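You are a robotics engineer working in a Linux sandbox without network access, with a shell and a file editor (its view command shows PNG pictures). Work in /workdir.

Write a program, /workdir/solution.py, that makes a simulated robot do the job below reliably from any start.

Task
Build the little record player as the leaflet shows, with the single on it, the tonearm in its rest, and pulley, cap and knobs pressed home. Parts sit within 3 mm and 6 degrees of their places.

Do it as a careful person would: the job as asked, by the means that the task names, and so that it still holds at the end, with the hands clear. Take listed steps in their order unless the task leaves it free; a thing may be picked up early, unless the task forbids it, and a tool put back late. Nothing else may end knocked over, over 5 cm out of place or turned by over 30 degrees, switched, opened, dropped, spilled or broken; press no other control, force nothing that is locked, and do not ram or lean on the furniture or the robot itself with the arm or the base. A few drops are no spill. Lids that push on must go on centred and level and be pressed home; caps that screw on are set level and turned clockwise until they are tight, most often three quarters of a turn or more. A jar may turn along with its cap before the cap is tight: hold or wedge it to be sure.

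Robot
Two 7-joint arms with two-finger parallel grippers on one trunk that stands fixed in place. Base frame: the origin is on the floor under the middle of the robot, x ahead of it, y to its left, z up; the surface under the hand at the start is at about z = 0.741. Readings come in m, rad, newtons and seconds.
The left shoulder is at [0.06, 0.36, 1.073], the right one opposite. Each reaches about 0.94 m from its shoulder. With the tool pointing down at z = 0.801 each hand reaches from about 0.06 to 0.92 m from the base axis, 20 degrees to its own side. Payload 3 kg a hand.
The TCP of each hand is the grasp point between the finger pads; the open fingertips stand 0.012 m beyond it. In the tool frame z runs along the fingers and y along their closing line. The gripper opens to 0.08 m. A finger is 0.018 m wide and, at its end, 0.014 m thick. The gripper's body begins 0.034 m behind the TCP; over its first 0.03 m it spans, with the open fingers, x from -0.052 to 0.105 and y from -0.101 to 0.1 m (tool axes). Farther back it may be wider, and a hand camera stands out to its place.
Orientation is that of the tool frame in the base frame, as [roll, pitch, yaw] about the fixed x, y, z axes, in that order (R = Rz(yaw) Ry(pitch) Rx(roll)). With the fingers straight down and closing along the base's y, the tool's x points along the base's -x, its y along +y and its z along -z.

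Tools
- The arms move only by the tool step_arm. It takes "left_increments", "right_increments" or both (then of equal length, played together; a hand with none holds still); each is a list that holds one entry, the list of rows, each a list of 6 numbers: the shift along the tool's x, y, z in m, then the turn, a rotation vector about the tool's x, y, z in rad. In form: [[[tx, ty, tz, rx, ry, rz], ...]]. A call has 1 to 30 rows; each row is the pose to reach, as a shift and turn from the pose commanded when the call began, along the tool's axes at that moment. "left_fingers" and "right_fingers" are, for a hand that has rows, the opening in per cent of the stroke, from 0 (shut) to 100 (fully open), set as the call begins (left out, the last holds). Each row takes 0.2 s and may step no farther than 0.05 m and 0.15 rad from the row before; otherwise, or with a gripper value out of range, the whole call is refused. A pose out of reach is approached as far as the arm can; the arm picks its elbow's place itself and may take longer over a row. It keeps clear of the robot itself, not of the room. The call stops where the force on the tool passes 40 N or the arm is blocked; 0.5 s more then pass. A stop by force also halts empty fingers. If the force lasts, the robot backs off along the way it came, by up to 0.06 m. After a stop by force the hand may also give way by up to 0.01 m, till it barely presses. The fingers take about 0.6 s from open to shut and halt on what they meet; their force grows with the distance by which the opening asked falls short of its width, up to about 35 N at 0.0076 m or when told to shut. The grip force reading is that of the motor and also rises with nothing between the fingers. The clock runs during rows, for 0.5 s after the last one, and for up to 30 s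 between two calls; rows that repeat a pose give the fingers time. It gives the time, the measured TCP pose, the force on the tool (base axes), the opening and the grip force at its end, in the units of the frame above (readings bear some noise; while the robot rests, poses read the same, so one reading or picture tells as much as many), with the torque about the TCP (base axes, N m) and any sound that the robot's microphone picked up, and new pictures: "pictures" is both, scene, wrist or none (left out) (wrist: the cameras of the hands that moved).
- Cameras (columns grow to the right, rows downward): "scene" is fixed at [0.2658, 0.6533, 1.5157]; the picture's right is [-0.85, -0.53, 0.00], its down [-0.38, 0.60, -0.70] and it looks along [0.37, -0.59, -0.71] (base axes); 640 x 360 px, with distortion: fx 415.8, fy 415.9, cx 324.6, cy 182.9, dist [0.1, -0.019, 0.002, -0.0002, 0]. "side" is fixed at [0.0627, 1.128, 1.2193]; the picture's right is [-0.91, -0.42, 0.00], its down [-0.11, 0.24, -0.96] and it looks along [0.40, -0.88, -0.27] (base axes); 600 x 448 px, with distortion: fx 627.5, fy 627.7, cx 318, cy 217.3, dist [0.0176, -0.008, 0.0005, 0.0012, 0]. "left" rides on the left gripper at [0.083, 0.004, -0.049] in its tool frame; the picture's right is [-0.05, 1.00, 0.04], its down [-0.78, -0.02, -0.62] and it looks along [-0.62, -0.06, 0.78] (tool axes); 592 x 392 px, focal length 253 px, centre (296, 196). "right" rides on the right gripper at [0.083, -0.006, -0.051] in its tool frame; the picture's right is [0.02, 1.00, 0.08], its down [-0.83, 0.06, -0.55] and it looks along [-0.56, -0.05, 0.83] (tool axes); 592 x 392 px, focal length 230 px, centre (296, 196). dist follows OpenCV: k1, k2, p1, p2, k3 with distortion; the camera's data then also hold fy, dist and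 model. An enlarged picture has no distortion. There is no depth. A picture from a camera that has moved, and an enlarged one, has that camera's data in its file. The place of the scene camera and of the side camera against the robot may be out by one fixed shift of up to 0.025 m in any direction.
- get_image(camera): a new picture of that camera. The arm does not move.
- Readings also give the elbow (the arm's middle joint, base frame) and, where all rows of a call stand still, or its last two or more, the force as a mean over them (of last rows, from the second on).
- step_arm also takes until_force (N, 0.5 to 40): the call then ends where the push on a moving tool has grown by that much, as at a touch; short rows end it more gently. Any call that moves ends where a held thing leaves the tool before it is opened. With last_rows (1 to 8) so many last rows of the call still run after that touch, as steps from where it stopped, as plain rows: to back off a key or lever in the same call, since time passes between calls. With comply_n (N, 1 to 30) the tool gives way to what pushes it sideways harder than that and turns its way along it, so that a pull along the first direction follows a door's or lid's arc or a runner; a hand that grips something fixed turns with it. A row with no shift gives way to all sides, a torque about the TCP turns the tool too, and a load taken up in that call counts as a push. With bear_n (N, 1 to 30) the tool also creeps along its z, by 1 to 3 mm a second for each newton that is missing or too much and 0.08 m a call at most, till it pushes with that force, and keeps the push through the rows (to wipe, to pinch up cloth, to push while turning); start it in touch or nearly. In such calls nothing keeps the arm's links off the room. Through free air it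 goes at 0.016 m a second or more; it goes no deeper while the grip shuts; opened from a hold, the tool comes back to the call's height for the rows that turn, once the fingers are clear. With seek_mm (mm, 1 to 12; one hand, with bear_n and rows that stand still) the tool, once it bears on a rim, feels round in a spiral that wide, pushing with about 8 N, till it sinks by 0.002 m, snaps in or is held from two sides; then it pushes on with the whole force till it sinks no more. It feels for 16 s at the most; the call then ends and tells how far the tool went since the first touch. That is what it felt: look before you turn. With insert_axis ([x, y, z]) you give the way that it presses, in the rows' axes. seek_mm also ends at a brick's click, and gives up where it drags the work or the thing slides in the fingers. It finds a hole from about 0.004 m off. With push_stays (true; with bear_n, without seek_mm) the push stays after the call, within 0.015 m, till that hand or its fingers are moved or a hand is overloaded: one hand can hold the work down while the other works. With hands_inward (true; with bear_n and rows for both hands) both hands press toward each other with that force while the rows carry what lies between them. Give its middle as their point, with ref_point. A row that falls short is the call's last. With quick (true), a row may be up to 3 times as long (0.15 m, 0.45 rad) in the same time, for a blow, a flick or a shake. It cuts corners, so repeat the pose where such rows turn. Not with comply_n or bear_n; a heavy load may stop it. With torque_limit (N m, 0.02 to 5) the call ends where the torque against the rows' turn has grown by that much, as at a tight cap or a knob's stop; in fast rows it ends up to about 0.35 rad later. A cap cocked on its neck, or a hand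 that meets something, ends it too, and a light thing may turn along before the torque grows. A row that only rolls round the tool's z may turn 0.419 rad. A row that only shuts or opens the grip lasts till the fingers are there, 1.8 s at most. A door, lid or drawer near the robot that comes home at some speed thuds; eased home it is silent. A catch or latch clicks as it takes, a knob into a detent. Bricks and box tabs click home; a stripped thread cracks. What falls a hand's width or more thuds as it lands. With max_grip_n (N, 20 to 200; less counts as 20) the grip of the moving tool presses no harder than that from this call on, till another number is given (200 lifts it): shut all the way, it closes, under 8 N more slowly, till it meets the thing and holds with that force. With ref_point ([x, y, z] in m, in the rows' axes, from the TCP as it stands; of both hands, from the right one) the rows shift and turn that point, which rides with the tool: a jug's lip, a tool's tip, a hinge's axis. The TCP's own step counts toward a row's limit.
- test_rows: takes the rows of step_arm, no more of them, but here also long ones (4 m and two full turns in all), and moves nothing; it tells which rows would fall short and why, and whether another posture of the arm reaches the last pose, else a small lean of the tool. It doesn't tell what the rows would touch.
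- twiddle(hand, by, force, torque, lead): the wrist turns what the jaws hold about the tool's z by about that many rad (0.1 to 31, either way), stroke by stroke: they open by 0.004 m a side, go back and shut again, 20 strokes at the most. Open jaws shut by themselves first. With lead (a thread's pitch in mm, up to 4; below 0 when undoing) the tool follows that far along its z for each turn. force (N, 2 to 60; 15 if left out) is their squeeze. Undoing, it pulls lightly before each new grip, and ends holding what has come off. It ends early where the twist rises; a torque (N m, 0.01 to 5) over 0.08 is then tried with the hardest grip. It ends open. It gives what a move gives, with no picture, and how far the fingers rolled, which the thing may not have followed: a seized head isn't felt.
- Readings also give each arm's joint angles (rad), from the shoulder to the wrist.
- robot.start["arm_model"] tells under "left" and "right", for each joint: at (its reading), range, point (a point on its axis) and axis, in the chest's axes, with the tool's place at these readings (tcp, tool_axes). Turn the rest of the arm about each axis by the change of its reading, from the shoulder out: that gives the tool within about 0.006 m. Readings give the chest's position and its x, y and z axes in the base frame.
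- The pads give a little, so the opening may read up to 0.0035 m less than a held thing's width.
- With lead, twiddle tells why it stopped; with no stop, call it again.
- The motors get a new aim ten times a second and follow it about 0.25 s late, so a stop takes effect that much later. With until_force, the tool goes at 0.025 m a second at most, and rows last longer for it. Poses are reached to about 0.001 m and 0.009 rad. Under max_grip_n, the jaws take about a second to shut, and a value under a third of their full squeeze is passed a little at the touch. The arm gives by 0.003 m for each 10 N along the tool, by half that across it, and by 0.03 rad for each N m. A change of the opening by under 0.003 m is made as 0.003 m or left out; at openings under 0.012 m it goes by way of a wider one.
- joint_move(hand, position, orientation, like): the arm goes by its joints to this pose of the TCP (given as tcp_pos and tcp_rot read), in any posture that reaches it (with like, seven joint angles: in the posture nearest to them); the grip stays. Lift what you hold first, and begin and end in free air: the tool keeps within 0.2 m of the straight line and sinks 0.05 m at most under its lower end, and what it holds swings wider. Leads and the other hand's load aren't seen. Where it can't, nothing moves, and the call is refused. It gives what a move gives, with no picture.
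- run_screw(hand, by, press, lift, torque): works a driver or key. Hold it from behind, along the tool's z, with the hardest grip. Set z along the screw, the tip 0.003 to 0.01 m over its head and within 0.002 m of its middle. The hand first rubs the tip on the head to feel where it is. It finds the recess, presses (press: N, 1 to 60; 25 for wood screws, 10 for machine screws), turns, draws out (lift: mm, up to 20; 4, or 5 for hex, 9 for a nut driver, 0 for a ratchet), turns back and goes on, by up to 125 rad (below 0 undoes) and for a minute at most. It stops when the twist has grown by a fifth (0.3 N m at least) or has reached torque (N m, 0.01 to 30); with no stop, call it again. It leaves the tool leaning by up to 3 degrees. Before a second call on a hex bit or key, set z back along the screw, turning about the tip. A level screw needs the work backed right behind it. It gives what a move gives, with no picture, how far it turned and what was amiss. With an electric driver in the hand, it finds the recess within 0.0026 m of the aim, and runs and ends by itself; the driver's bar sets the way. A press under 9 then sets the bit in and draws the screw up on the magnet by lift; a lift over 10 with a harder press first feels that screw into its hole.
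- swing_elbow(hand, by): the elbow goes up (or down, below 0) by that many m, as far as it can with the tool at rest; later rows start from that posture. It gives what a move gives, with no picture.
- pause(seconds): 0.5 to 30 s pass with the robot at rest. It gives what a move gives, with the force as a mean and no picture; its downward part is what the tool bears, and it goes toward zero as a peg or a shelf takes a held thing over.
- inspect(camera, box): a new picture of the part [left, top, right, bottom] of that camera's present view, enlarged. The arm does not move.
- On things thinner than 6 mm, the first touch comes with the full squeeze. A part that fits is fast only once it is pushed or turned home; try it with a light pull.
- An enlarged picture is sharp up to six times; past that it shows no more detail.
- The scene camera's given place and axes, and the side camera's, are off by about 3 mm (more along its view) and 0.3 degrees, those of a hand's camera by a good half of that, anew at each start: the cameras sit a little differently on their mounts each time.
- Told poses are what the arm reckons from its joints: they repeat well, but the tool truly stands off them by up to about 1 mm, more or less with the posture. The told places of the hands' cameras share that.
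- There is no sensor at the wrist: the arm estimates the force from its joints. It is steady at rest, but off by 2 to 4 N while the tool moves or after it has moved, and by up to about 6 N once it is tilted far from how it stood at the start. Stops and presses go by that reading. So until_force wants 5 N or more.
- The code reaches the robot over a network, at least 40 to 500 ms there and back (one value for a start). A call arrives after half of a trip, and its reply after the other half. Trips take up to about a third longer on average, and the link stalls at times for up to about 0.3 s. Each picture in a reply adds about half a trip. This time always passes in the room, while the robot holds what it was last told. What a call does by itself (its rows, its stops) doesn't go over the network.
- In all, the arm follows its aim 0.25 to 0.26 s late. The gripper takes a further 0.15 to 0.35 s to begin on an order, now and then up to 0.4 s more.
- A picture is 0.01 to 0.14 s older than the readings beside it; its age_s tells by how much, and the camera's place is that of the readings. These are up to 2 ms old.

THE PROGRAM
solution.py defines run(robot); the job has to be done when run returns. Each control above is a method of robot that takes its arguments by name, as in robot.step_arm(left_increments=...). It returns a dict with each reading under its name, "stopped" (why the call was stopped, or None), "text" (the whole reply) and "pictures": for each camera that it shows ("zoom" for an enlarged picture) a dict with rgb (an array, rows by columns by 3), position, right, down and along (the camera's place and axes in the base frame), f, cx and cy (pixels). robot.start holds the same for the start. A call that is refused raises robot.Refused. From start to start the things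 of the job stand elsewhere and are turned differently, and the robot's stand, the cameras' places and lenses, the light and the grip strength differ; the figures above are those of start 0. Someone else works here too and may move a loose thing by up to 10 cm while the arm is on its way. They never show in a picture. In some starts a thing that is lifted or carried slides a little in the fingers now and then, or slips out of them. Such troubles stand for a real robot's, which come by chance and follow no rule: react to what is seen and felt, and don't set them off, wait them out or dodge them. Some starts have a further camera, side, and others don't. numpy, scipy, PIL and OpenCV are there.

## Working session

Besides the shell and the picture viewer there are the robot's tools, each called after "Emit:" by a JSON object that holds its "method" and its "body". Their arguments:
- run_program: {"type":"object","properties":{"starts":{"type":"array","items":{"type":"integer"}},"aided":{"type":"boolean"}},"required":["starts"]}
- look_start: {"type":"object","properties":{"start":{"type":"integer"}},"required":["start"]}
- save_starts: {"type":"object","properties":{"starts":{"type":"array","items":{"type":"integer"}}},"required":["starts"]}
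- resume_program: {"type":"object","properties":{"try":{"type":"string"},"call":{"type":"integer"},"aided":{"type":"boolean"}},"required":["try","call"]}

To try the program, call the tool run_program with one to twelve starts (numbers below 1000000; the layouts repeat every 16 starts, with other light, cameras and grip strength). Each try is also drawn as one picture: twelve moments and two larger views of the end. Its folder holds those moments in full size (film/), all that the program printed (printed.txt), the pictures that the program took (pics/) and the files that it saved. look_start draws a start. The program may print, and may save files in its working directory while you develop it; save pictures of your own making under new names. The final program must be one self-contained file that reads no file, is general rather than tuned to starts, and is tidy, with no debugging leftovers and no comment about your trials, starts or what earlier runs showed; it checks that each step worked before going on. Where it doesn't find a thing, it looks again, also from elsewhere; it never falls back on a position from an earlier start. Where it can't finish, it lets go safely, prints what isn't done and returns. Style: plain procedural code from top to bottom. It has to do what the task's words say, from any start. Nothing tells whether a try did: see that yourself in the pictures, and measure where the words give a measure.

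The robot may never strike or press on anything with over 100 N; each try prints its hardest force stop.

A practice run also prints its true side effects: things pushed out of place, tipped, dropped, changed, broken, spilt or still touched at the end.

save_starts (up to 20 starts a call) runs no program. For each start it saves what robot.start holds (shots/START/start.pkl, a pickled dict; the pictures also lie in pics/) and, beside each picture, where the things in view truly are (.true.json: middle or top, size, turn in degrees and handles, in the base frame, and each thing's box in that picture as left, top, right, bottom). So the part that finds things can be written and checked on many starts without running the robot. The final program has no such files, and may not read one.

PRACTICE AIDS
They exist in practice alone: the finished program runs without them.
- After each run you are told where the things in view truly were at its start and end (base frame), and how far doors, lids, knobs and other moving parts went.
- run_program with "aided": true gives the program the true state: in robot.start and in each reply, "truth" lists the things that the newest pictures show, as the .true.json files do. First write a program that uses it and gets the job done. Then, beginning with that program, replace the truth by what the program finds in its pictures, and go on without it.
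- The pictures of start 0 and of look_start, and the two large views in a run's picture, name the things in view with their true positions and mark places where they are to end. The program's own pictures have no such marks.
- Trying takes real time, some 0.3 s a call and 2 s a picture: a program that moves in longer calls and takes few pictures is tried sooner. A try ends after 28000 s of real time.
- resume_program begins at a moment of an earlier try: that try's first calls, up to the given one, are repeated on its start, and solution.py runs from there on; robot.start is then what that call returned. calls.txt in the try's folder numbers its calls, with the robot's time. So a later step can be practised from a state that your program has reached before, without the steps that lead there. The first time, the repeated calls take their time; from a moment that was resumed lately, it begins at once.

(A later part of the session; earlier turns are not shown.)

Emit:
{"method": "run_program", "body": {"starts": [0,2,3,5,7,8,9,10,11,13,14,15], "aided": true}}

```text
start 0: the program ran to its end; ended at 729 s after 365 calls; force stops 0; side effects: none; picture: runs/012_start0/film.png
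truly, at the start (base frame, m): record player plinth middle [0.624, -0.043, 0.797], turned -90.0 degrees; idler wheel middle [0.466, 0.268, 0.755], turned 49.0 degrees; white bearing ring middle [0.456, 0.204, 0.754], turned -23.0 degrees; spoked platter middle [0.644, 0.223, 0.758], turned 167.0 degrees; yellow single adaptor middle [0.47, 0.152, 0.757], turned -76.0 degrees; vinyl single middle [0.642, -0.3, 0.785], turned -104.0 degrees; arm pillar middle [0.441, -0.213, 0.765], turned -116.0 degrees; red arm rest middle [0.417, -0.446, 0.76], turned -120.0 degrees; tonearm middle [0.471, -0.009, 0.773], turned -180.0 degrees; brass counterweight middle [0.484, 0.308, 0.757], turned -11.0 degrees; motor pulley middle [0.588, -0.38, 0.757], turned 40.0 degrees; steel pivot cap middle [0.589, -0.223, 0.758], turned -4.0 degrees; cream knob middle [0.423, -0.276, 0.749], turned 144.0 degrees; cream knob middle [0.453, -0.373, 0.758], turned -7.0 degrees; record player leaflet middle [0.907, 0.164, 0.878], turned -98.0 degrees; record player project board middle [0.589, -0.029, 0.765], turned -90.0 degrees
truly, at the end (base frame, m): record player plinth middle [0.624, -0.043, 0.797], turned -90.0 degrees; idler wheel middle [0.692, -0.073, 0.806], turned 124.0 degrees; white bearing ring middle [0.624, -0.006, 0.797], turned -23.0 degrees; spoked platter middle [0.624, -0.005, 0.808], turned 165.0 degrees; yellow single adaptor middle [0.624, -0.005, 0.822], turned -76.0 degrees; vinyl single middle [0.624, -0.005, 0.817], turned -104.0 degrees; arm pillar middle [0.686, -0.142, 0.807], turned -115.0 degrees; red arm rest middle [0.601, -0.142, 0.812], turned -90.0 degrees; tonearm middle [0.471, -0.009, 0.773], turned -180.0 degrees; brass counterweight middle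 [0.484, 0.308, 0.757], turned -11.0 degrees; motor pulley middle [0.695, -0.094, 0.806], turned 113.0 degrees; steel pivot cap middle [0.589, -0.223, 0.758], turned -4.0 degrees; cream knob middle [0.423, -0.276, 0.749], turned 144.0 degrees; cream knob middle [0.454, -0.373, 0.758], turned -7.0 degrees
calls 365 pics 133 real 929 cpu 82
Not done, these parts are not in their seats: tonearm, cap, weight, knob, knob.

start 2: the program ran to its end; ended at 1236 s after 558 calls; force stops 0; side effects: none; picture: runs/012_start2/film.png
truly, at the start (base frame, m): record player plinth middle [0.684, 0.013, 0.794], turned -93.0 degrees; idler wheel middle [0.524, 0.276, 0.753], turned -35.0 degrees; white bearing ring middle [0.47, 0.184, 0.75], turned -127.0 degrees; spoked platter middle [0.672, 0.308, 0.756], turned -129.0 degrees; yellow single adaptor middle [0.503, 0.18, 0.755], turned 68.0 degrees; vinyl single middle [0.73, -0.241, 0.782], turned -51.0 degrees; arm pillar middle [0.483, -0.093, 0.753], turned -164.0 degrees; red arm rest middle [0.494, -0.132, 0.758], turned -177.0 degrees; tonearm middle [0.53, 0.025, 0.771], turned -173.0 degrees; brass counterweight middle [0.804, -0.132, 0.755], turned 80.0 degrees; motor pulley middle [0.612, 0.192, 0.755], turned 22.0 degrees; steel pivot cap middle [0.747, -0.335, 0.756], turned 128.0 degrees; cream knob middle [0.529, -0.21, 0.756], turned -38.0 degrees; cream knob middle [0.554, -0.175, 0.756], turned 46.0 degrees; record player project board middle [0.647, 0.019, 0.763], turned -83.0 degrees; record player leaflet middle [0.94, 0.119, 0.872], turned -84.0 degrees
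truly, at the end (base frame, m): record player plinth middle [0.685, 0.013, 0.794], turned -93.0 degrees; idler wheel middle [0.749, -0.019, 0.803], turned -38.0 degrees; white bearing ring middle [0.686, 0.051, 0.794], turned 172.0 degrees; spoked platter middle [0.687, 0.05, 0.805], turned -139.0 degrees; yellow single adaptor middle [0.686, 0.05, 0.818], turned 64.0 degrees; vinyl single middle [0.687, 0.05, 0.813], turned -51.0 degrees; arm pillar middle [0.74, -0.086, 0.804], turned -152.0 degrees; red arm rest middle [0.656, -0.082, 0.809], turned -93.0 degrees; tonearm middle [0.688, -0.088, 0.827], turned -93.0 degrees; brass counterweight middle [0.771, -0.089, 0.833], turned 77.0 degrees; motor pulley middle [0.751, -0.04, 0.803], turned 69.0 degrees; steel pivot cap middle [0.739, -0.087, 0.839], turned 127.0 degrees; cream knob middle [0.603, -0.03, 0.8], turned 23.0 degrees; cream knob middle [0.611, 0.128, 0.8], turned 14.0 degrees
calls 558 pics 188 real 1539 cpu 109
The record player is built.

start 3: the program ran to its end; ended at 819 s after 398 calls; force stops 0; side effects: wj amp nut0 tipped; wj amp nut1 tipped; picture: runs/012_start3/film.png
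truly, at the start (base frame, m): record player plinth middle [0.641, 0.001, 0.802], turned -105.0 degrees; idler wheel middle [0.546, 0.286, 0.758], turned -37.0 degrees; white bearing ring middle [0.722, 0.35, 0.757], turned -9.0 degrees; spoked platter middle [0.716, 0.235, 0.761], turned -87.0 degrees; yellow single adaptor middle [0.536, 0.206, 0.76], turned -128.0 degrees; vinyl single middle [0.637, -0.296, 0.789], turned 102.0 degrees; arm pillar middle [0.595, -0.441, 0.754], turned 172.0 degrees; red arm rest middle [0.456, -0.102, 0.773], turned 109.0 degrees; tonearm middle [0.495, 0.026, 0.777], turned 174.0 degrees; brass counterweight middle [0.443, -0.285, 0.76], turned -72.0 degrees; motor pulley middle [0.585, 0.348, 0.76], turned -152.0 degrees; steel pivot cap middle [0.508, -0.208, 0.761], turned 178.0 degrees; cream knob middle [0.516, -0.167, 0.761], turned 145.0 degrees; cream knob middle [0.43, -0.322, 0.761], turned 136.0 degrees; record player project board middle [0.614, -0.007, 0.769], turned -96.0 degrees; duster middle [0.739, -0.577, 0.759], its own corners [[0.684, -0.55, 0.756], [0.681, -0.632, 0.744], [0.826, -0.52, 0.744], [0.782, -0.443, 0.746]], 32% lying open
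truly, at the end (base frame, m): record player plinth middle [0.641, 0.001, 0.802], turned -105.0 degrees; idler wheel middle [0.7, -0.047, 0.811], turned -67.0 degrees; white bearing ring middle [0.651, 0.039, 0.801], turned -9.0 degrees; spoked platter middle [0.651, 0.039, 0.813], turned -90.0 degrees; yellow single adaptor middle [0.651, 0.039, 0.827], turned -126.0 degrees; vinyl single middle [0.651, 0.038, 0.822], turned 103.0 degrees; arm pillar middle [0.676, -0.114, 0.812], turned -108.0 degrees; red arm rest middle [0.591, -0.092, 0.817], turned 75.0 degrees; tonearm middle [0.495, 0.026, 0.777], turned 174.0 degrees; brass counterweight middle [0.443, -0.285, 0.76], turned -72.0 degrees; motor pulley middle [0.698, -0.069, 0.811], turned 102.0 degrees; steel pivot cap middle [0.508, -0.208, 0.761], turned 178.0 degrees; cream knob middle [0.516, -0.167, 0.761], turned 145.0 degrees; cream knob middle [0.43, -0.322, 0.761], turned 136.0 degrees
calls 398 pics 144 real 1378 cpu 98
Not done, these parts are not in their seats: tonearm, cap, weight, knob, knob.

start 5: the program ran to its end; ended at 620 s after 334 calls; force stops 0; side effects: none; picture: runs/012_start5/film.png
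truly, at the start (base frame, m): record player plinth middle [0.623, -0.198, 0.799], turned -103.0 degrees; idler wheel middle [0.511, 0.19, 0.756], turned -27.0 degrees; white bearing ring middle [0.574, 0.058, 0.755], turned 167.0 degrees; spoked platter middle [0.704, 0.137, 0.759], turned 52.0 degrees; yellow single adaptor middle [0.471, 0.025, 0.757], turned 136.0 degrees; vinyl single middle [0.604, -0.449, 0.786], turned -91.0 degrees; arm pillar middle [0.384, -0.356, 0.756], turned -13.0 degrees; red arm rest middle [0.384, -0.42, 0.761], turned -42.0 degrees; tonearm middle [0.462, -0.135, 0.774], turned 175.0 degrees; brass counterweight middle [0.378, -0.505, 0.748], turned -140.0 degrees; motor pulley middle [0.479, 0.208, 0.758], turned -91.0 degrees; steel pivot cap middle [0.417, -0.48, 0.759], turned 148.0 degrees; cream knob middle [0.526, -0.574, 0.749], turned 145.0 degrees; cream knob middle [0.41, -0.45, 0.759], turned 164.0 degrees; record player project board middle [0.58, -0.166, 0.766], turned -95.0 degrees; record player leaflet middle [0.931, -0.07, 0.882], turned -101.0 degrees
truly, at the end (base frame, m): record player plinth middle [0.623, -0.198, 0.799], turned -103.0 degrees; idler wheel middle [0.684, -0.243, 0.808], turned 50.0 degrees; white bearing ring middle [0.632, -0.161, 0.798], turned 170.0 degrees; spoked platter middle [0.632, -0.161, 0.809], turned 48.0 degrees; yellow single adaptor middle [0.632, -0.16, 0.823], turned 138.0 degrees; vinyl single middle [0.604, -0.449, 0.786], turned -91.0 degrees; arm pillar middle [0.384, -0.356, 0.756], turned -13.0 degrees; red arm rest middle [0.384, -0.42, 0.761], turned -42.0 degrees; tonearm middle [0.462, -0.135, 0.774], turned 175.0 degrees; brass counterweight middle [0.378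, -0.505, 0.748], turned -140.0 degrees; motor pulley middle [0.681, -0.265, 0.807], turned -138.0 degrees; steel pivot cap middle [0.417, -0.48, 0.759], turned 148.0 degrees; cream knob middle [0.526, -0.574, 0.749], turned 145.0 degrees; cream knob middle [0.41, -0.45, 0.759], turned 164.0 degrees; folded purple t-shirt middle [0.691, 0.728, 0.771], turned -94.0 degrees
calls 334 pics 125 real 789 cpu 91
Not done, these parts are not in their seats: single, rest, pillar, tonearm, cap, weight, knob, knob.

start 7: the program ran to its end; ended at 877 s after 390 calls; force stops 0; side effects: none; picture: runs/012_start7/film.png
truly, at the start (base frame, m): record player plinth middle [0.62, 0.08, 0.787], turned -101.0 degrees; idler wheel middle [0.533, 0.351, 0.746], turned 115.0 degrees; white bearing ring middle [0.517, 0.426, 0.745], turned 20.0 degrees; spoked platter middle [0.679, 0.304, 0.749], turned 175.0 degrees; yellow single adaptor middle [0.48, 0.249, 0.747], turned -95.0 degrees; vinyl single middle [0.631, -0.211, 0.775], turned 74.0 degrees; arm pillar middle [0.72, -0.181, 0.755], turned 78.0 degrees; red arm rest middle [0.421, -0.069, 0.751], turned -162.0 degrees; tonearm middle [0.476, 0.084, 0.763], turned 177.0 degrees; brass counterweight middle [0.495, -0.114, 0.748], turned -123.0 degrees; motor pulley middle [0.657, -0.11, 0.748], turned -118.0 degrees; steel pivot cap middle [0.545, 0.399, 0.749], turned -22.0 degrees; cream knob middle [0.564, -0.118, 0.749], turned -78.0 degrees; cream knob middle [0.484, -0.178, 0.749], turned 92.0 degrees; record player leaflet middle [0.907, 0.195, 0.869], turned -96.0 degrees; record player project board middle [0.591, 0.059, 0.756], turned -93.0 degrees
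truly, at the end (base frame, m): record player plinth middle [0.62, 0.08, 0.787], turned -101.0 degrees; idler wheel middle [0.68, 0.039, 0.796], turned 89.0 degrees; white bearing ring middle [0.627, 0.117, 0.787], turned 9.0 degrees; spoked platter middle [0.627, 0.117, 0.798], turned 169.0 degrees; yellow single adaptor middle [0.627, 0.117, 0.811], turned -104.0 degrees; vinyl single middle [0.627, 0.117, 0.806], turned 75.0 degrees; arm pillar middle [0.661, -0.027, 0.797], turned 81.0 degrees; red arm rest middle [0.579, -0.011, 0.802], turned -101.0 degrees; tonearm middle [0.476, 0.084, 0.763], turned 177.0 degrees; brass counterweight middle [0.495, -0.114, 0.748], turned -123.0 degrees; motor pulley middle [0.678, 0.018, 0.796], turned 54.0 degrees; steel pivot cap middle [0.545, 0.399, 0.749], turned -22.0 degrees; cream knob middle [0.565, -0.118, 0.749], turned -78.0 degrees; cream knob middle [0.484, -0.178, 0.749], turned 92.0 degrees
calls 390 pics 140 real 1098 cpu 88
Not done, these parts are not in their seats: tonearm, cap, weight, knob, knob.

start 8: the program ran to its end; ended at 1234 s after 608 calls; force stops 0; side effects: none; picture: runs/012_start8/film.png
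truly, at the start (base frame, m): record player plinth middle [0.589, -0.021, 0.805], turned -102.0 degrees; idler wheel middle [0.681, 0.153, 0.764], turned -10.0 degrees; white bearing ring middle [0.407, 0.113, 0.763], turned -6.0 degrees; spoked platter middle [0.571, 0.284, 0.767], turned 179.0 degrees; yellow single adaptor middle [0.43, 0.149, 0.765], turned -67.0 degrees; vinyl single middle [0.596, -0.297, 0.793], turned 94.0 degrees; arm pillar middle [0.442, -0.197, 0.773], turned -38.0 degrees; red arm rest middle [0.36, -0.179, 0.769], turned 116.0 degrees; tonearm middle [0.426, -0.005, 0.782], turned -180.0 degrees; brass counterweight middle [0.491, -0.201, 0.766], turned -83.0 degrees; motor pulley middle [0.547, -0.406, 0.766], turned 30.0 degrees; steel pivot cap middle [0.395, -0.388, 0.767], turned 15.0 degrees; cream knob middle [0.662, -0.213, 0.767], turned 129.0 degrees; cream knob middle [0.4, 0.315, 0.767], turned -32.0 degrees; record player leaflet middle [0.86, 0.145, 0.883], turned -81.0 degrees; record player project board middle [0.543, -0.024, 0.774], turned -90.0 degrees
truly, at the end (base frame, m): record player plinth middle [0.587, -0.021, 0.805], turned -102.0 degrees; idler wheel middle [0.646, -0.063, 0.814], turned 7.0 degrees; white bearing ring middle [0.595, 0.015, 0.805], turned -3.0 degrees; spoked platter middle [0.595, 0.016, 0.816], turned 169.0 degrees; yellow single adaptor middle [0.594, 0.016, 0.83], turned -64.0 degrees; vinyl single middle [0.594, 0.016, 0.825], turned 94.0 degrees; arm pillar middle [0.626, -0.13, 0.815], turned -40.0 degrees; red arm rest middle [0.545, -0.109, 0.822], turned 78.0 degrees; tonearm middle [0.575, -0.119, 0.839], turned -107.0 degrees; brass counterweight middle [0.656, -0.139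, 0.845], turned 7.0 degrees; motor pulley middle [0.645, -0.085, 0.814], turned -87.0 degrees; steel pivot cap middle [0.626, -0.13, 0.85], turned 34.0 degrees; cream knob middle [0.498, -0.052, 0.812], turned 117.0 degrees; cream knob middle [0.531, 0.105, 0.812], turned -74.0 degrees; purple band t-shirt middle [0.728, 0.556, 0.793], its own corners (two of the hem, then the upper outer ends) [[0.597, 0.558, 0.754], [0.736, 0.581, 0.751], [0.624, 0.435, 0.751], [0.65, 0.621, 0.751]], the middle of its top edge [0.856, 0.526, 0.755], 13% lying open; duster middle [0.706, -0.598, 0.765], its own corners [[0.648, -0.577, 0.762], [0.653, -0.659, 0.75], [0.787, -0.534, 0.75], [0.736, -0.461, 0.752]], 32% lying open
calls 608 pics 212 real 1633 cpu 125
The record player is built.

start 9: the program ran to its end; ended at 324 s after 160 calls; force stops 0; side effects: none; picture: runs/012_start9/film.png
truly, at the start (base frame, m): record player plinth middle [0.638, 0.037, 0.798], turned -95.0 degrees; idler wheel middle [0.494, 0.302, 0.756], turned 17.0 degrees; white bearing ring middle [0.429, 0.215, 0.755], turned 147.0 degrees; spoked platter middle [0.629, 0.303, 0.759], turned -136.0 degrees; yellow single adaptor middle [0.482, 0.164, 0.758], turned 17.0 degrees; vinyl single middle [0.689, -0.246, 0.785], turned 113.0 degrees; arm pillar middle [0.548, -0.353, 0.765], turned 43.0 degrees; red arm rest middle [0.495, -0.255, 0.77], turned -87.0 degrees; tonearm middle [0.485, 0.022, 0.774], turned -173.0 degrees; brass counterweight middle [0.645, -0.396, 0.749], turned 50.0 degrees; motor pulley middle [0.645, 0.196, 0.758], turned -148.0 degrees; steel pivot cap middle [0.482, -0.327, 0.75], turned 66.0 degrees; cream knob middle [0.482, -0.116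, 0.759], turned 95.0 degrees; cream knob middle [0.596, -0.212, 0.759], turned -126.0 degrees; record player project board middle [0.604, 0.016, 0.766], turned -83.0 degrees
truly, at the end (base frame, m): record player plinth middle [0.638, 0.037, 0.798], turned -95.0 degrees; idler wheel middle [0.494, 0.302, 0.756], turned 17.0 degrees; white bearing ring middle [0.641, 0.075, 0.797], turned 141.0 degrees; spoked platter middle [0.629, 0.303, 0.759], turned -136.0 degrees; yellow single adaptor middle [0.482, 0.164, 0.758], turned 17.0 degrees; vinyl single middle [0.689, -0.246, 0.785], turned 113.0 degrees; arm pillar middle [0.548, -0.353, 0.765], turned 43.0 degrees; red arm rest middle [0.495, -0.255, 0.77], turned -87.0 degrees; tonearm middle [0.485, 0.022, 0.774], turned -173.0 degrees; brass counterweight middle [0.645, -0.396, 0.749], turned 50.0 degrees; motor pulley middle [0.644, 0.197, 0.758], turned 118.0 degrees; steel pivot cap middle [0.482, -0.327, 0.75], turned 66.0 degrees; cream knob middle [0.482, -0.116, 0.759], turned 95.0 degrees; cream knob middle [0.596, -0.212, 0.759], turned -126.0 degrees; purple band t-shirt middle [0.717, 0.629, 0.786], its own corners (two of the hem, then the upper outer ends) [[0.587, 0.614, 0.747], [0.722, 0.655, 0.744], [0.63, 0.496, 0.743], [0.631, 0.684, 0.743]], the middle of its top edge [0.848, 0.616, 0.747], 13% lying open
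calls 160 pics 68 real 437 cpu 66
Not done, these parts are not in their seats: pulley, idler, platter, adaptor, single, rest, pillar, tonearm, cap, weight, knob, knob.

start 10: the program ran to its end; ended at 1067 s after 445 calls; force stops 0; side effects: none; picture: runs/012_start10/film.png
truly, at the start (base frame, m): record player plinth middle [0.538, -0.177, 0.796], turned -108.0 degrees; idler wheel middle [0.387, 0.218, 0.753], turned 64.0 degrees; white bearing ring middle [0.406, 0.071, 0.753], turned 14.0 degrees; spoked platter middle [0.539, 0.101, 0.757], turned 90.0 degrees; yellow single adaptor middle [0.429, 0.012, 0.756], turned 95.0 degrees; vinyl single middle [0.536, -0.434, 0.783], turned -94.0 degrees; arm pillar middle [0.376, -0.519, 0.764], turned -162.0 degrees; red arm rest middle [0.317, -0.334, 0.759], turned -134.0 degrees; tonearm middle [0.394, -0.128, 0.772], turned 174.0 degrees; brass counterweight middle [0.416, -0.565, 0.747], turned 22.0 degrees; motor pulley middle [0.44, 0.218, 0.756], turned 30.0 degrees; steel pivot cap middle [0.622, -0.405, 0.757], turned -57.0 degrees; cream knob middle [0.44, -0.436, 0.757], turned 114.0 degrees; cream knob middle [0.472, -0.551, 0.752], turned -44.0 degrees; record player project board middle [0.509, -0.159, 0.764], turned -96.0 degrees; record player leaflet middle [0.9, -0.135, 0.865], turned -97.0 degrees
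truly, at the end (base frame, m): record player plinth middle [0.538, -0.177, 0.796], turned -108.0 degrees; idler wheel middle [0.592, -0.226, 0.805], turned -35.0 degrees; white bearing ring middle [0.55, -0.141, 0.796], turned 8.0 degrees; spoked platter middle [0.55, -0.141, 0.807], turned 85.0 degrees; yellow single adaptor middle [0.55, -0.141, 0.82], turned 92.0 degrees; vinyl single middle [0.551, -0.141, 0.815], turned -97.0 degrees; arm pillar middle [0.565, -0.289, 0.806], turned -150.0 degrees; red arm rest middle [0.485, -0.263, 0.811], turned -108.0 degrees; tonearm middle [0.394, -0.129, 0.772], turned 174.0 degrees; brass counterweight middle [0.416, -0.565, 0.747], turned 22.0 degrees; motor pulley middle [0.588, -0.247, 0.805], turned -2.0 degrees; steel pivot cap middle [0.622, -0.405, 0.757], turned -57.0 degrees; cream knob middle [0.44, -0.436, 0.757], turned 114.0 degrees; cream knob middle [0.472, -0.552, 0.752], turned -44.0 degrees; folded purple t-shirt middle [0.623, 0.734, 0.77], turned -94.0 degrees; folded purple t-shirt middle [0.628, 0.727, 0.749], turned -97.0 degrees
calls 445 pics 165 real 1243 cpu 120
Not done, these parts are not in their seats: tonearm, cap, weight, knob, knob.

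start 11: the program ran to its end; ended at 679 s after 366 calls; force stops 0; side effects: none; picture: runs/012_start11/film.png
truly, at the start (base frame, m): record player plinth middle [0.655, -0.022, 0.791], turned -93.0 degrees; idler wheel middle [0.477, 0.074, 0.747], turned 57.0 degrees; white bearing ring middle [0.477, 0.123, 0.746], turned 20.0 degrees; spoked platter middle [0.665, 0.296, 0.75], turned 88.0 degrees; yellow single adaptor middle [0.533, 0.167, 0.748], turned -82.0 degrees; vinyl single middle [0.678, -0.304, 0.777], turned 87.0 degrees; arm pillar middle [0.482, -0.115, 0.757], turned 68.0 degrees; red arm rest middle [0.448, -0.283, 0.752], turned -158.0 degrees; tonearm middle [0.511, 0.019, 0.764], turned -13.0 degrees; brass counterweight middle [0.573, -0.238, 0.749], turned -139.0 degrees; motor pulley middle [0.495, 0.268, 0.749], turned -39.0 degrees; steel pivot cap middle [0.522, -0.309, 0.75], turned 55.0 degrees; cream knob middle [0.475, -0.176, 0.75], turned -30.0 degrees; cream knob middle [0.77, -0.219, 0.75], turned 139.0 degrees; record player project board middle [0.629, -0.019, 0.757], turned -91.0 degrees; record player leaflet middle [0.947, 0.167, 0.866], turned -95.0 degrees
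truly, at the end (base frame, m): record player plinth middle [0.654, -0.022, 0.791], turned -93.0 degrees; idler wheel middle [0.723, -0.057, 0.8], turned 143.0 degrees; white bearing ring middle [0.656, 0.018, 0.79], turned 18.0 degrees; spoked platter middle [0.656, 0.018, 0.802], turned 87.0 degrees; yellow single adaptor middle [0.656, 0.018, 0.816], turned -88.0 degrees; vinyl single middle [0.656, 0.018, 0.811], turned 87.0 degrees; arm pillar middle [0.713, -0.129, 0.801], turned 66.0 degrees; red arm rest middle [0.625, -0.124, 0.806], turned -93.0 degrees; tonearm middle [0.511, 0.019, 0.764], turned -13.0 degrees; brass counterweight middle [0.573, -0.238, 0.749], turned -139.0 degrees; motor pulley middle [0.725, -0.079, 0.8], turned 20.0 degrees; steel pivot cap middle [0.523, -0.309, 0.75], turned 55.0 degrees; cream knob middle [0.475, -0.176, 0.75], turned -30.0 degrees; cream knob middle [0.77, -0.219, 0.75], turned 139.0 degrees
calls 366 pics 133 real 928 cpu 85
Not done, these parts are not in their seats: tonearm, cap, weight, knob, knob.

start 13: the program ran to its end; ended at 379 s after 159 calls; force stops 0; side effects: none; picture: runs/012_start13/film.png
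truly, at the start (base frame, m): record player plinth middle [0.737, 0.017, 0.802], turned -88.0 degrees; idler wheel middle [0.66, 0.233, 0.757], turned 91.0 degrees; white bearing ring middle [0.556, 0.245, 0.756], turned 47.0 degrees; spoked platter middle [0.775, 0.329, 0.76], turned 79.0 degrees; yellow single adaptor middle [0.551, 0.157, 0.759], turned -16.0 degrees; vinyl single middle [0.75, -0.3, 0.788], turned -109.0 degrees; arm pillar middle [0.656, -0.191, 0.767], turned 89.0 degrees; red arm rest middle [0.531, -0.046, 0.772], turned 34.0 degrees; tonearm middle [0.564, 0.006, 0.776], turned -178.0 degrees; brass counterweight middle [0.65, -0.299, 0.759], turned -75.0 degrees; motor pulley middle [0.643, 0.287, 0.759], turned -138.0 degrees; steel pivot cap middle [0.546, -0.232, 0.76], turned -147.0 degrees; cream knob middle [0.84, -0.242, 0.76], turned -69.0 degrees; cream knob middle [0.69, -0.375, 0.76], turned 71.0 degrees; record player project board middle [0.689, -0.011, 0.768], turned -88.0 degrees; record player leaflet middle [0.988, 0.128, 0.866], turned -96.0 degrees
truly, at the end (base frame, m): record player plinth middle [0.737, 0.017, 0.802], turned -88.0 degrees; idler wheel middle [0.66, 0.233, 0.757], turned 91.0 degrees; white bearing ring middle [0.736, 0.057, 0.801], turned 49.0 degrees; spoked platter middle [0.775, 0.329, 0.76], turned 79.0 degrees; yellow single adaptor middle [0.551, 0.157, 0.759], turned -16.0 degrees; vinyl single middle [0.75, -0.3, 0.788], turned -109.0 degrees; arm pillar middle [0.656, -0.191, 0.767], turned 89.0 degrees; red arm rest middle [0.531, -0.046, 0.772], turned 34.0 degrees; tonearm middle [0.564, 0.006, 0.776], turned -178.0 degrees; brass counterweight middle [0.65, -0.299, 0.759], turned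 -75.0 degrees; motor pulley middle [0.644, 0.286, 0.759], turned -49.0 degrees; steel pivot cap middle [0.546, -0.232, 0.76], turned -147.0 degrees; cream knob middle [0.84, -0.242, 0.76], turned -69.0 degrees; cream knob middle [0.69, -0.375, 0.76], turned 71.0 degrees
calls 159 pics 64 real 504 cpu 79
Not done, these parts are not in their seats: pulley, idler, platter, adaptor, single, rest, pillar, tonearm, cap, weight, knob, knob.

start 14: the program ran to its end; ended at 871 s after 422 calls; force stops 0; side effects: none; picture: runs/012_start14/film.png
truly, at the start (base frame, m): record player plinth middle [0.554, 0.066, 0.786], turned -80.0 degrees; idler wheel middle [0.357, 0.309, 0.745], turned -89.0 degrees; white bearing ring middle [0.593, 0.307, 0.744], turned 142.0 degrees; spoked platter middle [0.543, 0.426, 0.747], turned -56.0 degrees; yellow single adaptor middle [0.421, 0.212, 0.746], turned -175.0 degrees; vinyl single middle [0.587, -0.218, 0.774], turned -61.0 degrees; arm pillar middle [0.484, -0.314, 0.754], turned 5.0 degrees; red arm rest middle [0.345, 0.03, 0.749], turned 36.0 degrees; tonearm middle [0.403, 0.078, 0.761], turned -6.0 degrees; brass counterweight middle [0.674, -0.199, 0.746], turned -163.0 degrees; motor pulley middle [0.446, 0.289, 0.746], turned 52.0 degrees; steel pivot cap middle [0.393, -0.231, 0.747], turned 109.0 degrees; cream knob middle [0.396, -0.35, 0.743], turned 102.0 degrees; cream knob middle [0.45, -0.359, 0.738], turned -51.0 degrees; record player leaflet middle [0.802, 0.186, 0.868], turned -83.0 degrees; duster middle [0.73, -0.495, 0.746], its own corners [[0.671, -0.478, 0.743], [0.682, -0.559, 0.731], [0.806, -0.424, 0.731], [0.749, -0.356, 0.733]], 32% lying open
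truly, at the end (base frame, m): record player plinth middle [0.553, 0.064, 0.786], turned -80.0 degrees; idler wheel middle [0.624, 0.047, 0.795], turned -34.0 degrees; white bearing ring middle [0.546, 0.101, 0.786], turned 137.0 degrees; spoked platter middle [0.546, 0.101, 0.797], turned -64.0 degrees; yellow single adaptor middle [0.546, 0.101, 0.811], turned -180.0 degrees; vinyl single middle [0.546, 0.101, 0.805], turned -61.0 degrees; arm pillar middle [0.629, -0.023, 0.796], turned 44.0 degrees; red arm rest middle [0.546, -0.037, 0.801], turned 100.0 degrees; tonearm middle [0.403, 0.078, 0.761], turned -6.0 degrees; brass counterweight middle [0.674, -0.199, 0.746], turned -163.0 degrees; motor pulley middle [0.63, 0.026, 0.795], turned 56.0 degrees; steel pivot cap middle [0.393, -0.231, 0.747], turned 109.0 degrees; cream knob middle [0.397, -0.35, 0.742], turned 102.0 degrees; cream knob middle [0.45, -0.359, 0.738], turned -51.0 degrees; purple band t-shirt middle [0.665, 0.658, 0.774], its own corners (two of the hem, then the upper outer ends) [[0.534, 0.65, 0.735], [0.671, 0.683, 0.732], [0.57, 0.529, 0.732], [0.582, 0.717, 0.732]], the middle of its top edge [0.795, 0.638, 0.736], 13% lying open
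calls 422 pics 159 real 1114 cpu 106
Not done, these parts are not in their seats: tonearm, cap, weight, knob, knob.

start 15: the program ran to its end; ended at 347 s after 155 calls; force stops 0; side effects: none; picture: runs/012_start15/film.png
truly, at the start (base frame, m): record player plinth middle [0.737, 0.064, 0.795], turned -101.0 degrees; idler wheel middle [0.571, 0.371, 0.751], turned -36.0 degrees; white bearing ring middle [0.546, 0.288, 0.75], turned -41.0 degrees; spoked platter middle [0.701, 0.367, 0.754], turned 112.0 degrees; yellow single adaptor middle [0.566, 0.205, 0.752], turned 10.0 degrees; vinyl single middle [0.774, -0.232, 0.781], turned 71.0 degrees; arm pillar middle [0.549, -0.311, 0.751], turned 28.0 degrees; red arm rest middle [0.574, -0.227, 0.766], turned 69.0 degrees; tonearm middle [0.583, 0.084, 0.769], turned -12.0 degrees; brass counterweight middle [0.556, -0.111, 0.753], turned 70.0 degrees; motor pulley middle [0.535, 0.135, 0.752], turned 83.0 degrees; steel pivot cap middle [0.656, -0.16, 0.754], turned -55.0 degrees; cream knob middle [0.643, -0.236, 0.754], turned -52.0 degrees; cream knob middle [0.698, -0.134, 0.754], turned 134.0 degrees; record player project board middle [0.699, 0.05, 0.761], turned -86.0 degrees
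truly, at the end (base frame, m): record player plinth middle [0.737, 0.064, 0.795], turned -101.0 degrees; idler wheel middle [0.571, 0.371, 0.751], turned -36.0 degrees; white bearing ring middle [0.745, 0.103, 0.794], turned -51.0 degrees; spoked platter middle [0.701, 0.367, 0.754], turned 112.0 degrees; yellow single adaptor middle [0.566, 0.205, 0.752], turned 10.0 degrees; vinyl single middle [0.774, -0.232, 0.781], turned 71.0 degrees; arm pillar middle [0.549, -0.311, 0.751], turned 28.0 degrees; red arm rest middle [0.574, -0.227, 0.766], turned 69.0 degrees; tonearm middle [0.583, 0.084, 0.769], turned -12.0 degrees; brass counterweight middle [0.556, -0.111, 0.753], turned 70.0 degrees; motor pulley middle [0.535, 0.135, 0.752], turned 83.0 degrees; steel pivot cap middle [0.656, -0.16, 0.754], turned -55.0 degrees; cream knob middle [0.643, -0.236, 0.754], turned -52.0 degrees; cream knob middle [0.698, -0.134, 0.754], turned 134.0 degrees
calls 155 pics 65 real 482 cpu 77
Not done, these parts are not in their seats: pulley, idler, platter, adaptor, single, rest, pillar, tonearm, cap, weight, knob, knob.
```

```bash
cd /workdir; python dev/ev.py 012 | cut -c1-900
```

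```text
* start0 #365 snaps 1 tone1 | cal2.59; #47 SEARCH  6 0 ['ring',; #127 UNTANGLE  right [0.789,; first#139; #172 held pulley 0.81 [-0.5 -0.7 1.2] [0 3 -1] TE[-0.1 -0.4 -1.2]; #224 held idler 0.83 [-0.7 1.3 0.7] [0 0 0] TE[0.8 0.1 -0.6]
* start10 #445 snaps 1 tone1 | cal1.21; #46 SEARCH  6 0 ['ring',; #148 SEARCH  6 1 ['cap']; #158 UNTANGLE  left [1.124,; #177 UNTANGLE  right [1.033,; first#207; #295 held idler 0.79 [-0.2 -0.2 0.2] [0 -4 0] TE[1.3 -0.8 -0.0]; #300 MET idler at 10.4 rise; #301 STOP it sank and bears again, or is held from; #301 SEEK idler [-0.59 0.3 -0; #373 held single 0.91 [-0.6 -0.5 1.8] [0 0 0] TE[-0.5 -0.4 0.0]
* start11 #366 snaps 1 tone1 | cal1.32; #46 SEARCH  6 0 ['ring',; first#137; #191 MET pulley at 9.17 rise; #192 STOP it sank and bears again, or is held from; #192 SEEK pulley [-1.36 0.22 1; #226 MET idler at 11 rise 12; #227 STOP it sank and bears again, or is held from; #227 SEEK idler [-0.9 0.16 -0; #299 held single 0.89 [1.6 -1.4 0.0] [-1 -1 0] TE[1.2 -0.8 0.3]
* start13 #159 snaps 0 pull1 | #9 MISS  left goal <76; #9 UNTANGLE  left [0.435,; cal1.09; #43 SEARCH  6 0 ['ring',; first#134
* start14 #422 snaps 1 tone1 | cal1.24; #47 SEARCH  6 0 ['ring',; #146 SEARCH  6 1 ['weight'; first#190; #244 MET pulley at 9.05 rise; #245 STOP it sank and bears again, or is held from; #245 SEEK pulley [-2.36 -2.33; #280 plinth idler 0.707 [-1.66 -1.32 0.03]
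* start15 #155 snaps 0 pull1 | cal0.965; #41 SEARCH  6 0 ['ring',; first#130
* start2 #558 snaps 4 pull5 | cal1.23; #47 SEARCH  6 0 ['ring',; first#156; #231 MET pulley at 9.26 rise; #232 STOP it sank and bears again, or is held from; #232 SEEK pulley [-0.36 0.31 1; #267 MET idler at 11.1 rise; #268 STOP it sank and bears again, or is held from; #268 SEEK idler [-0.42 0.22 1; #534 held knob 0.66 [-0.4 0.5 0.6] [0 0 3] TE[0.2 0.3 -0.1]
* start3 #398 snaps 1 pill3 tone1 | cal1.32; #46 SEARCH  6 0 ['ring',; first#137; #167 held pulley 0.65 [-0.7 -0.5 0.1] [0 -4 0] TE[0.4 -0.5 -1.0]; #267 SEARCH platter 1 0 ['adaptor
* start5 #334 snaps 1 pull5 sing9 | cal1.36; #40 SEARCH  6 0 ['ring',; first#127; #239 MET idler at 11.4 rise; #240 STOP it sank and bears again, or is held from; #240 SEEK idler [-0.26 -0.11
* start7 #390 snaps 1 pull5 tone1 | cal1.47; #52 SEARCH  6 0 ['ring',; #81 UNTANGLE  left [2.325,; first#144; #218 MET pulley at 9.05 rise; #219 STOP it sank and bears again, or is held from; #219 SEEK pulley [-1.13 -0.05
* start8 #608 snaps 4 pull5 | cal0.949; #46 SEARCH  6 0 ['ring',; first#135; #163 SEARCH ring 1 0 ['pulley'; #187 SEARCH ring 6 0 ['pulley'; #270 held pulley 0.86 [0.1 -0.0 -0.0] [0 0 3] TE[0.2 0.2 -0.8]; #291 UNTANGLE pulley left [1.532,; #311 MET idler at 10.1 rise; #312 STOP it sank and bears again, or is held from; #312 SEEK idler [-2.39 0.55 -; #336 plinth platter 0.713 [-2.38 0.21 -0.16]; #484 pre cap 0.377 [0.42 0.59 -0]; #489 held cap 0.77 [-1.7 -0.0 -0.6] [0 -18 0] TE[0.5 -0.5 -0.3]; #528 MET weight at 8.04 rise
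* start9 #160 snaps 0 pull1 | cal3.35; #46 SEARCH  6 0 ['ring',; first#135
```

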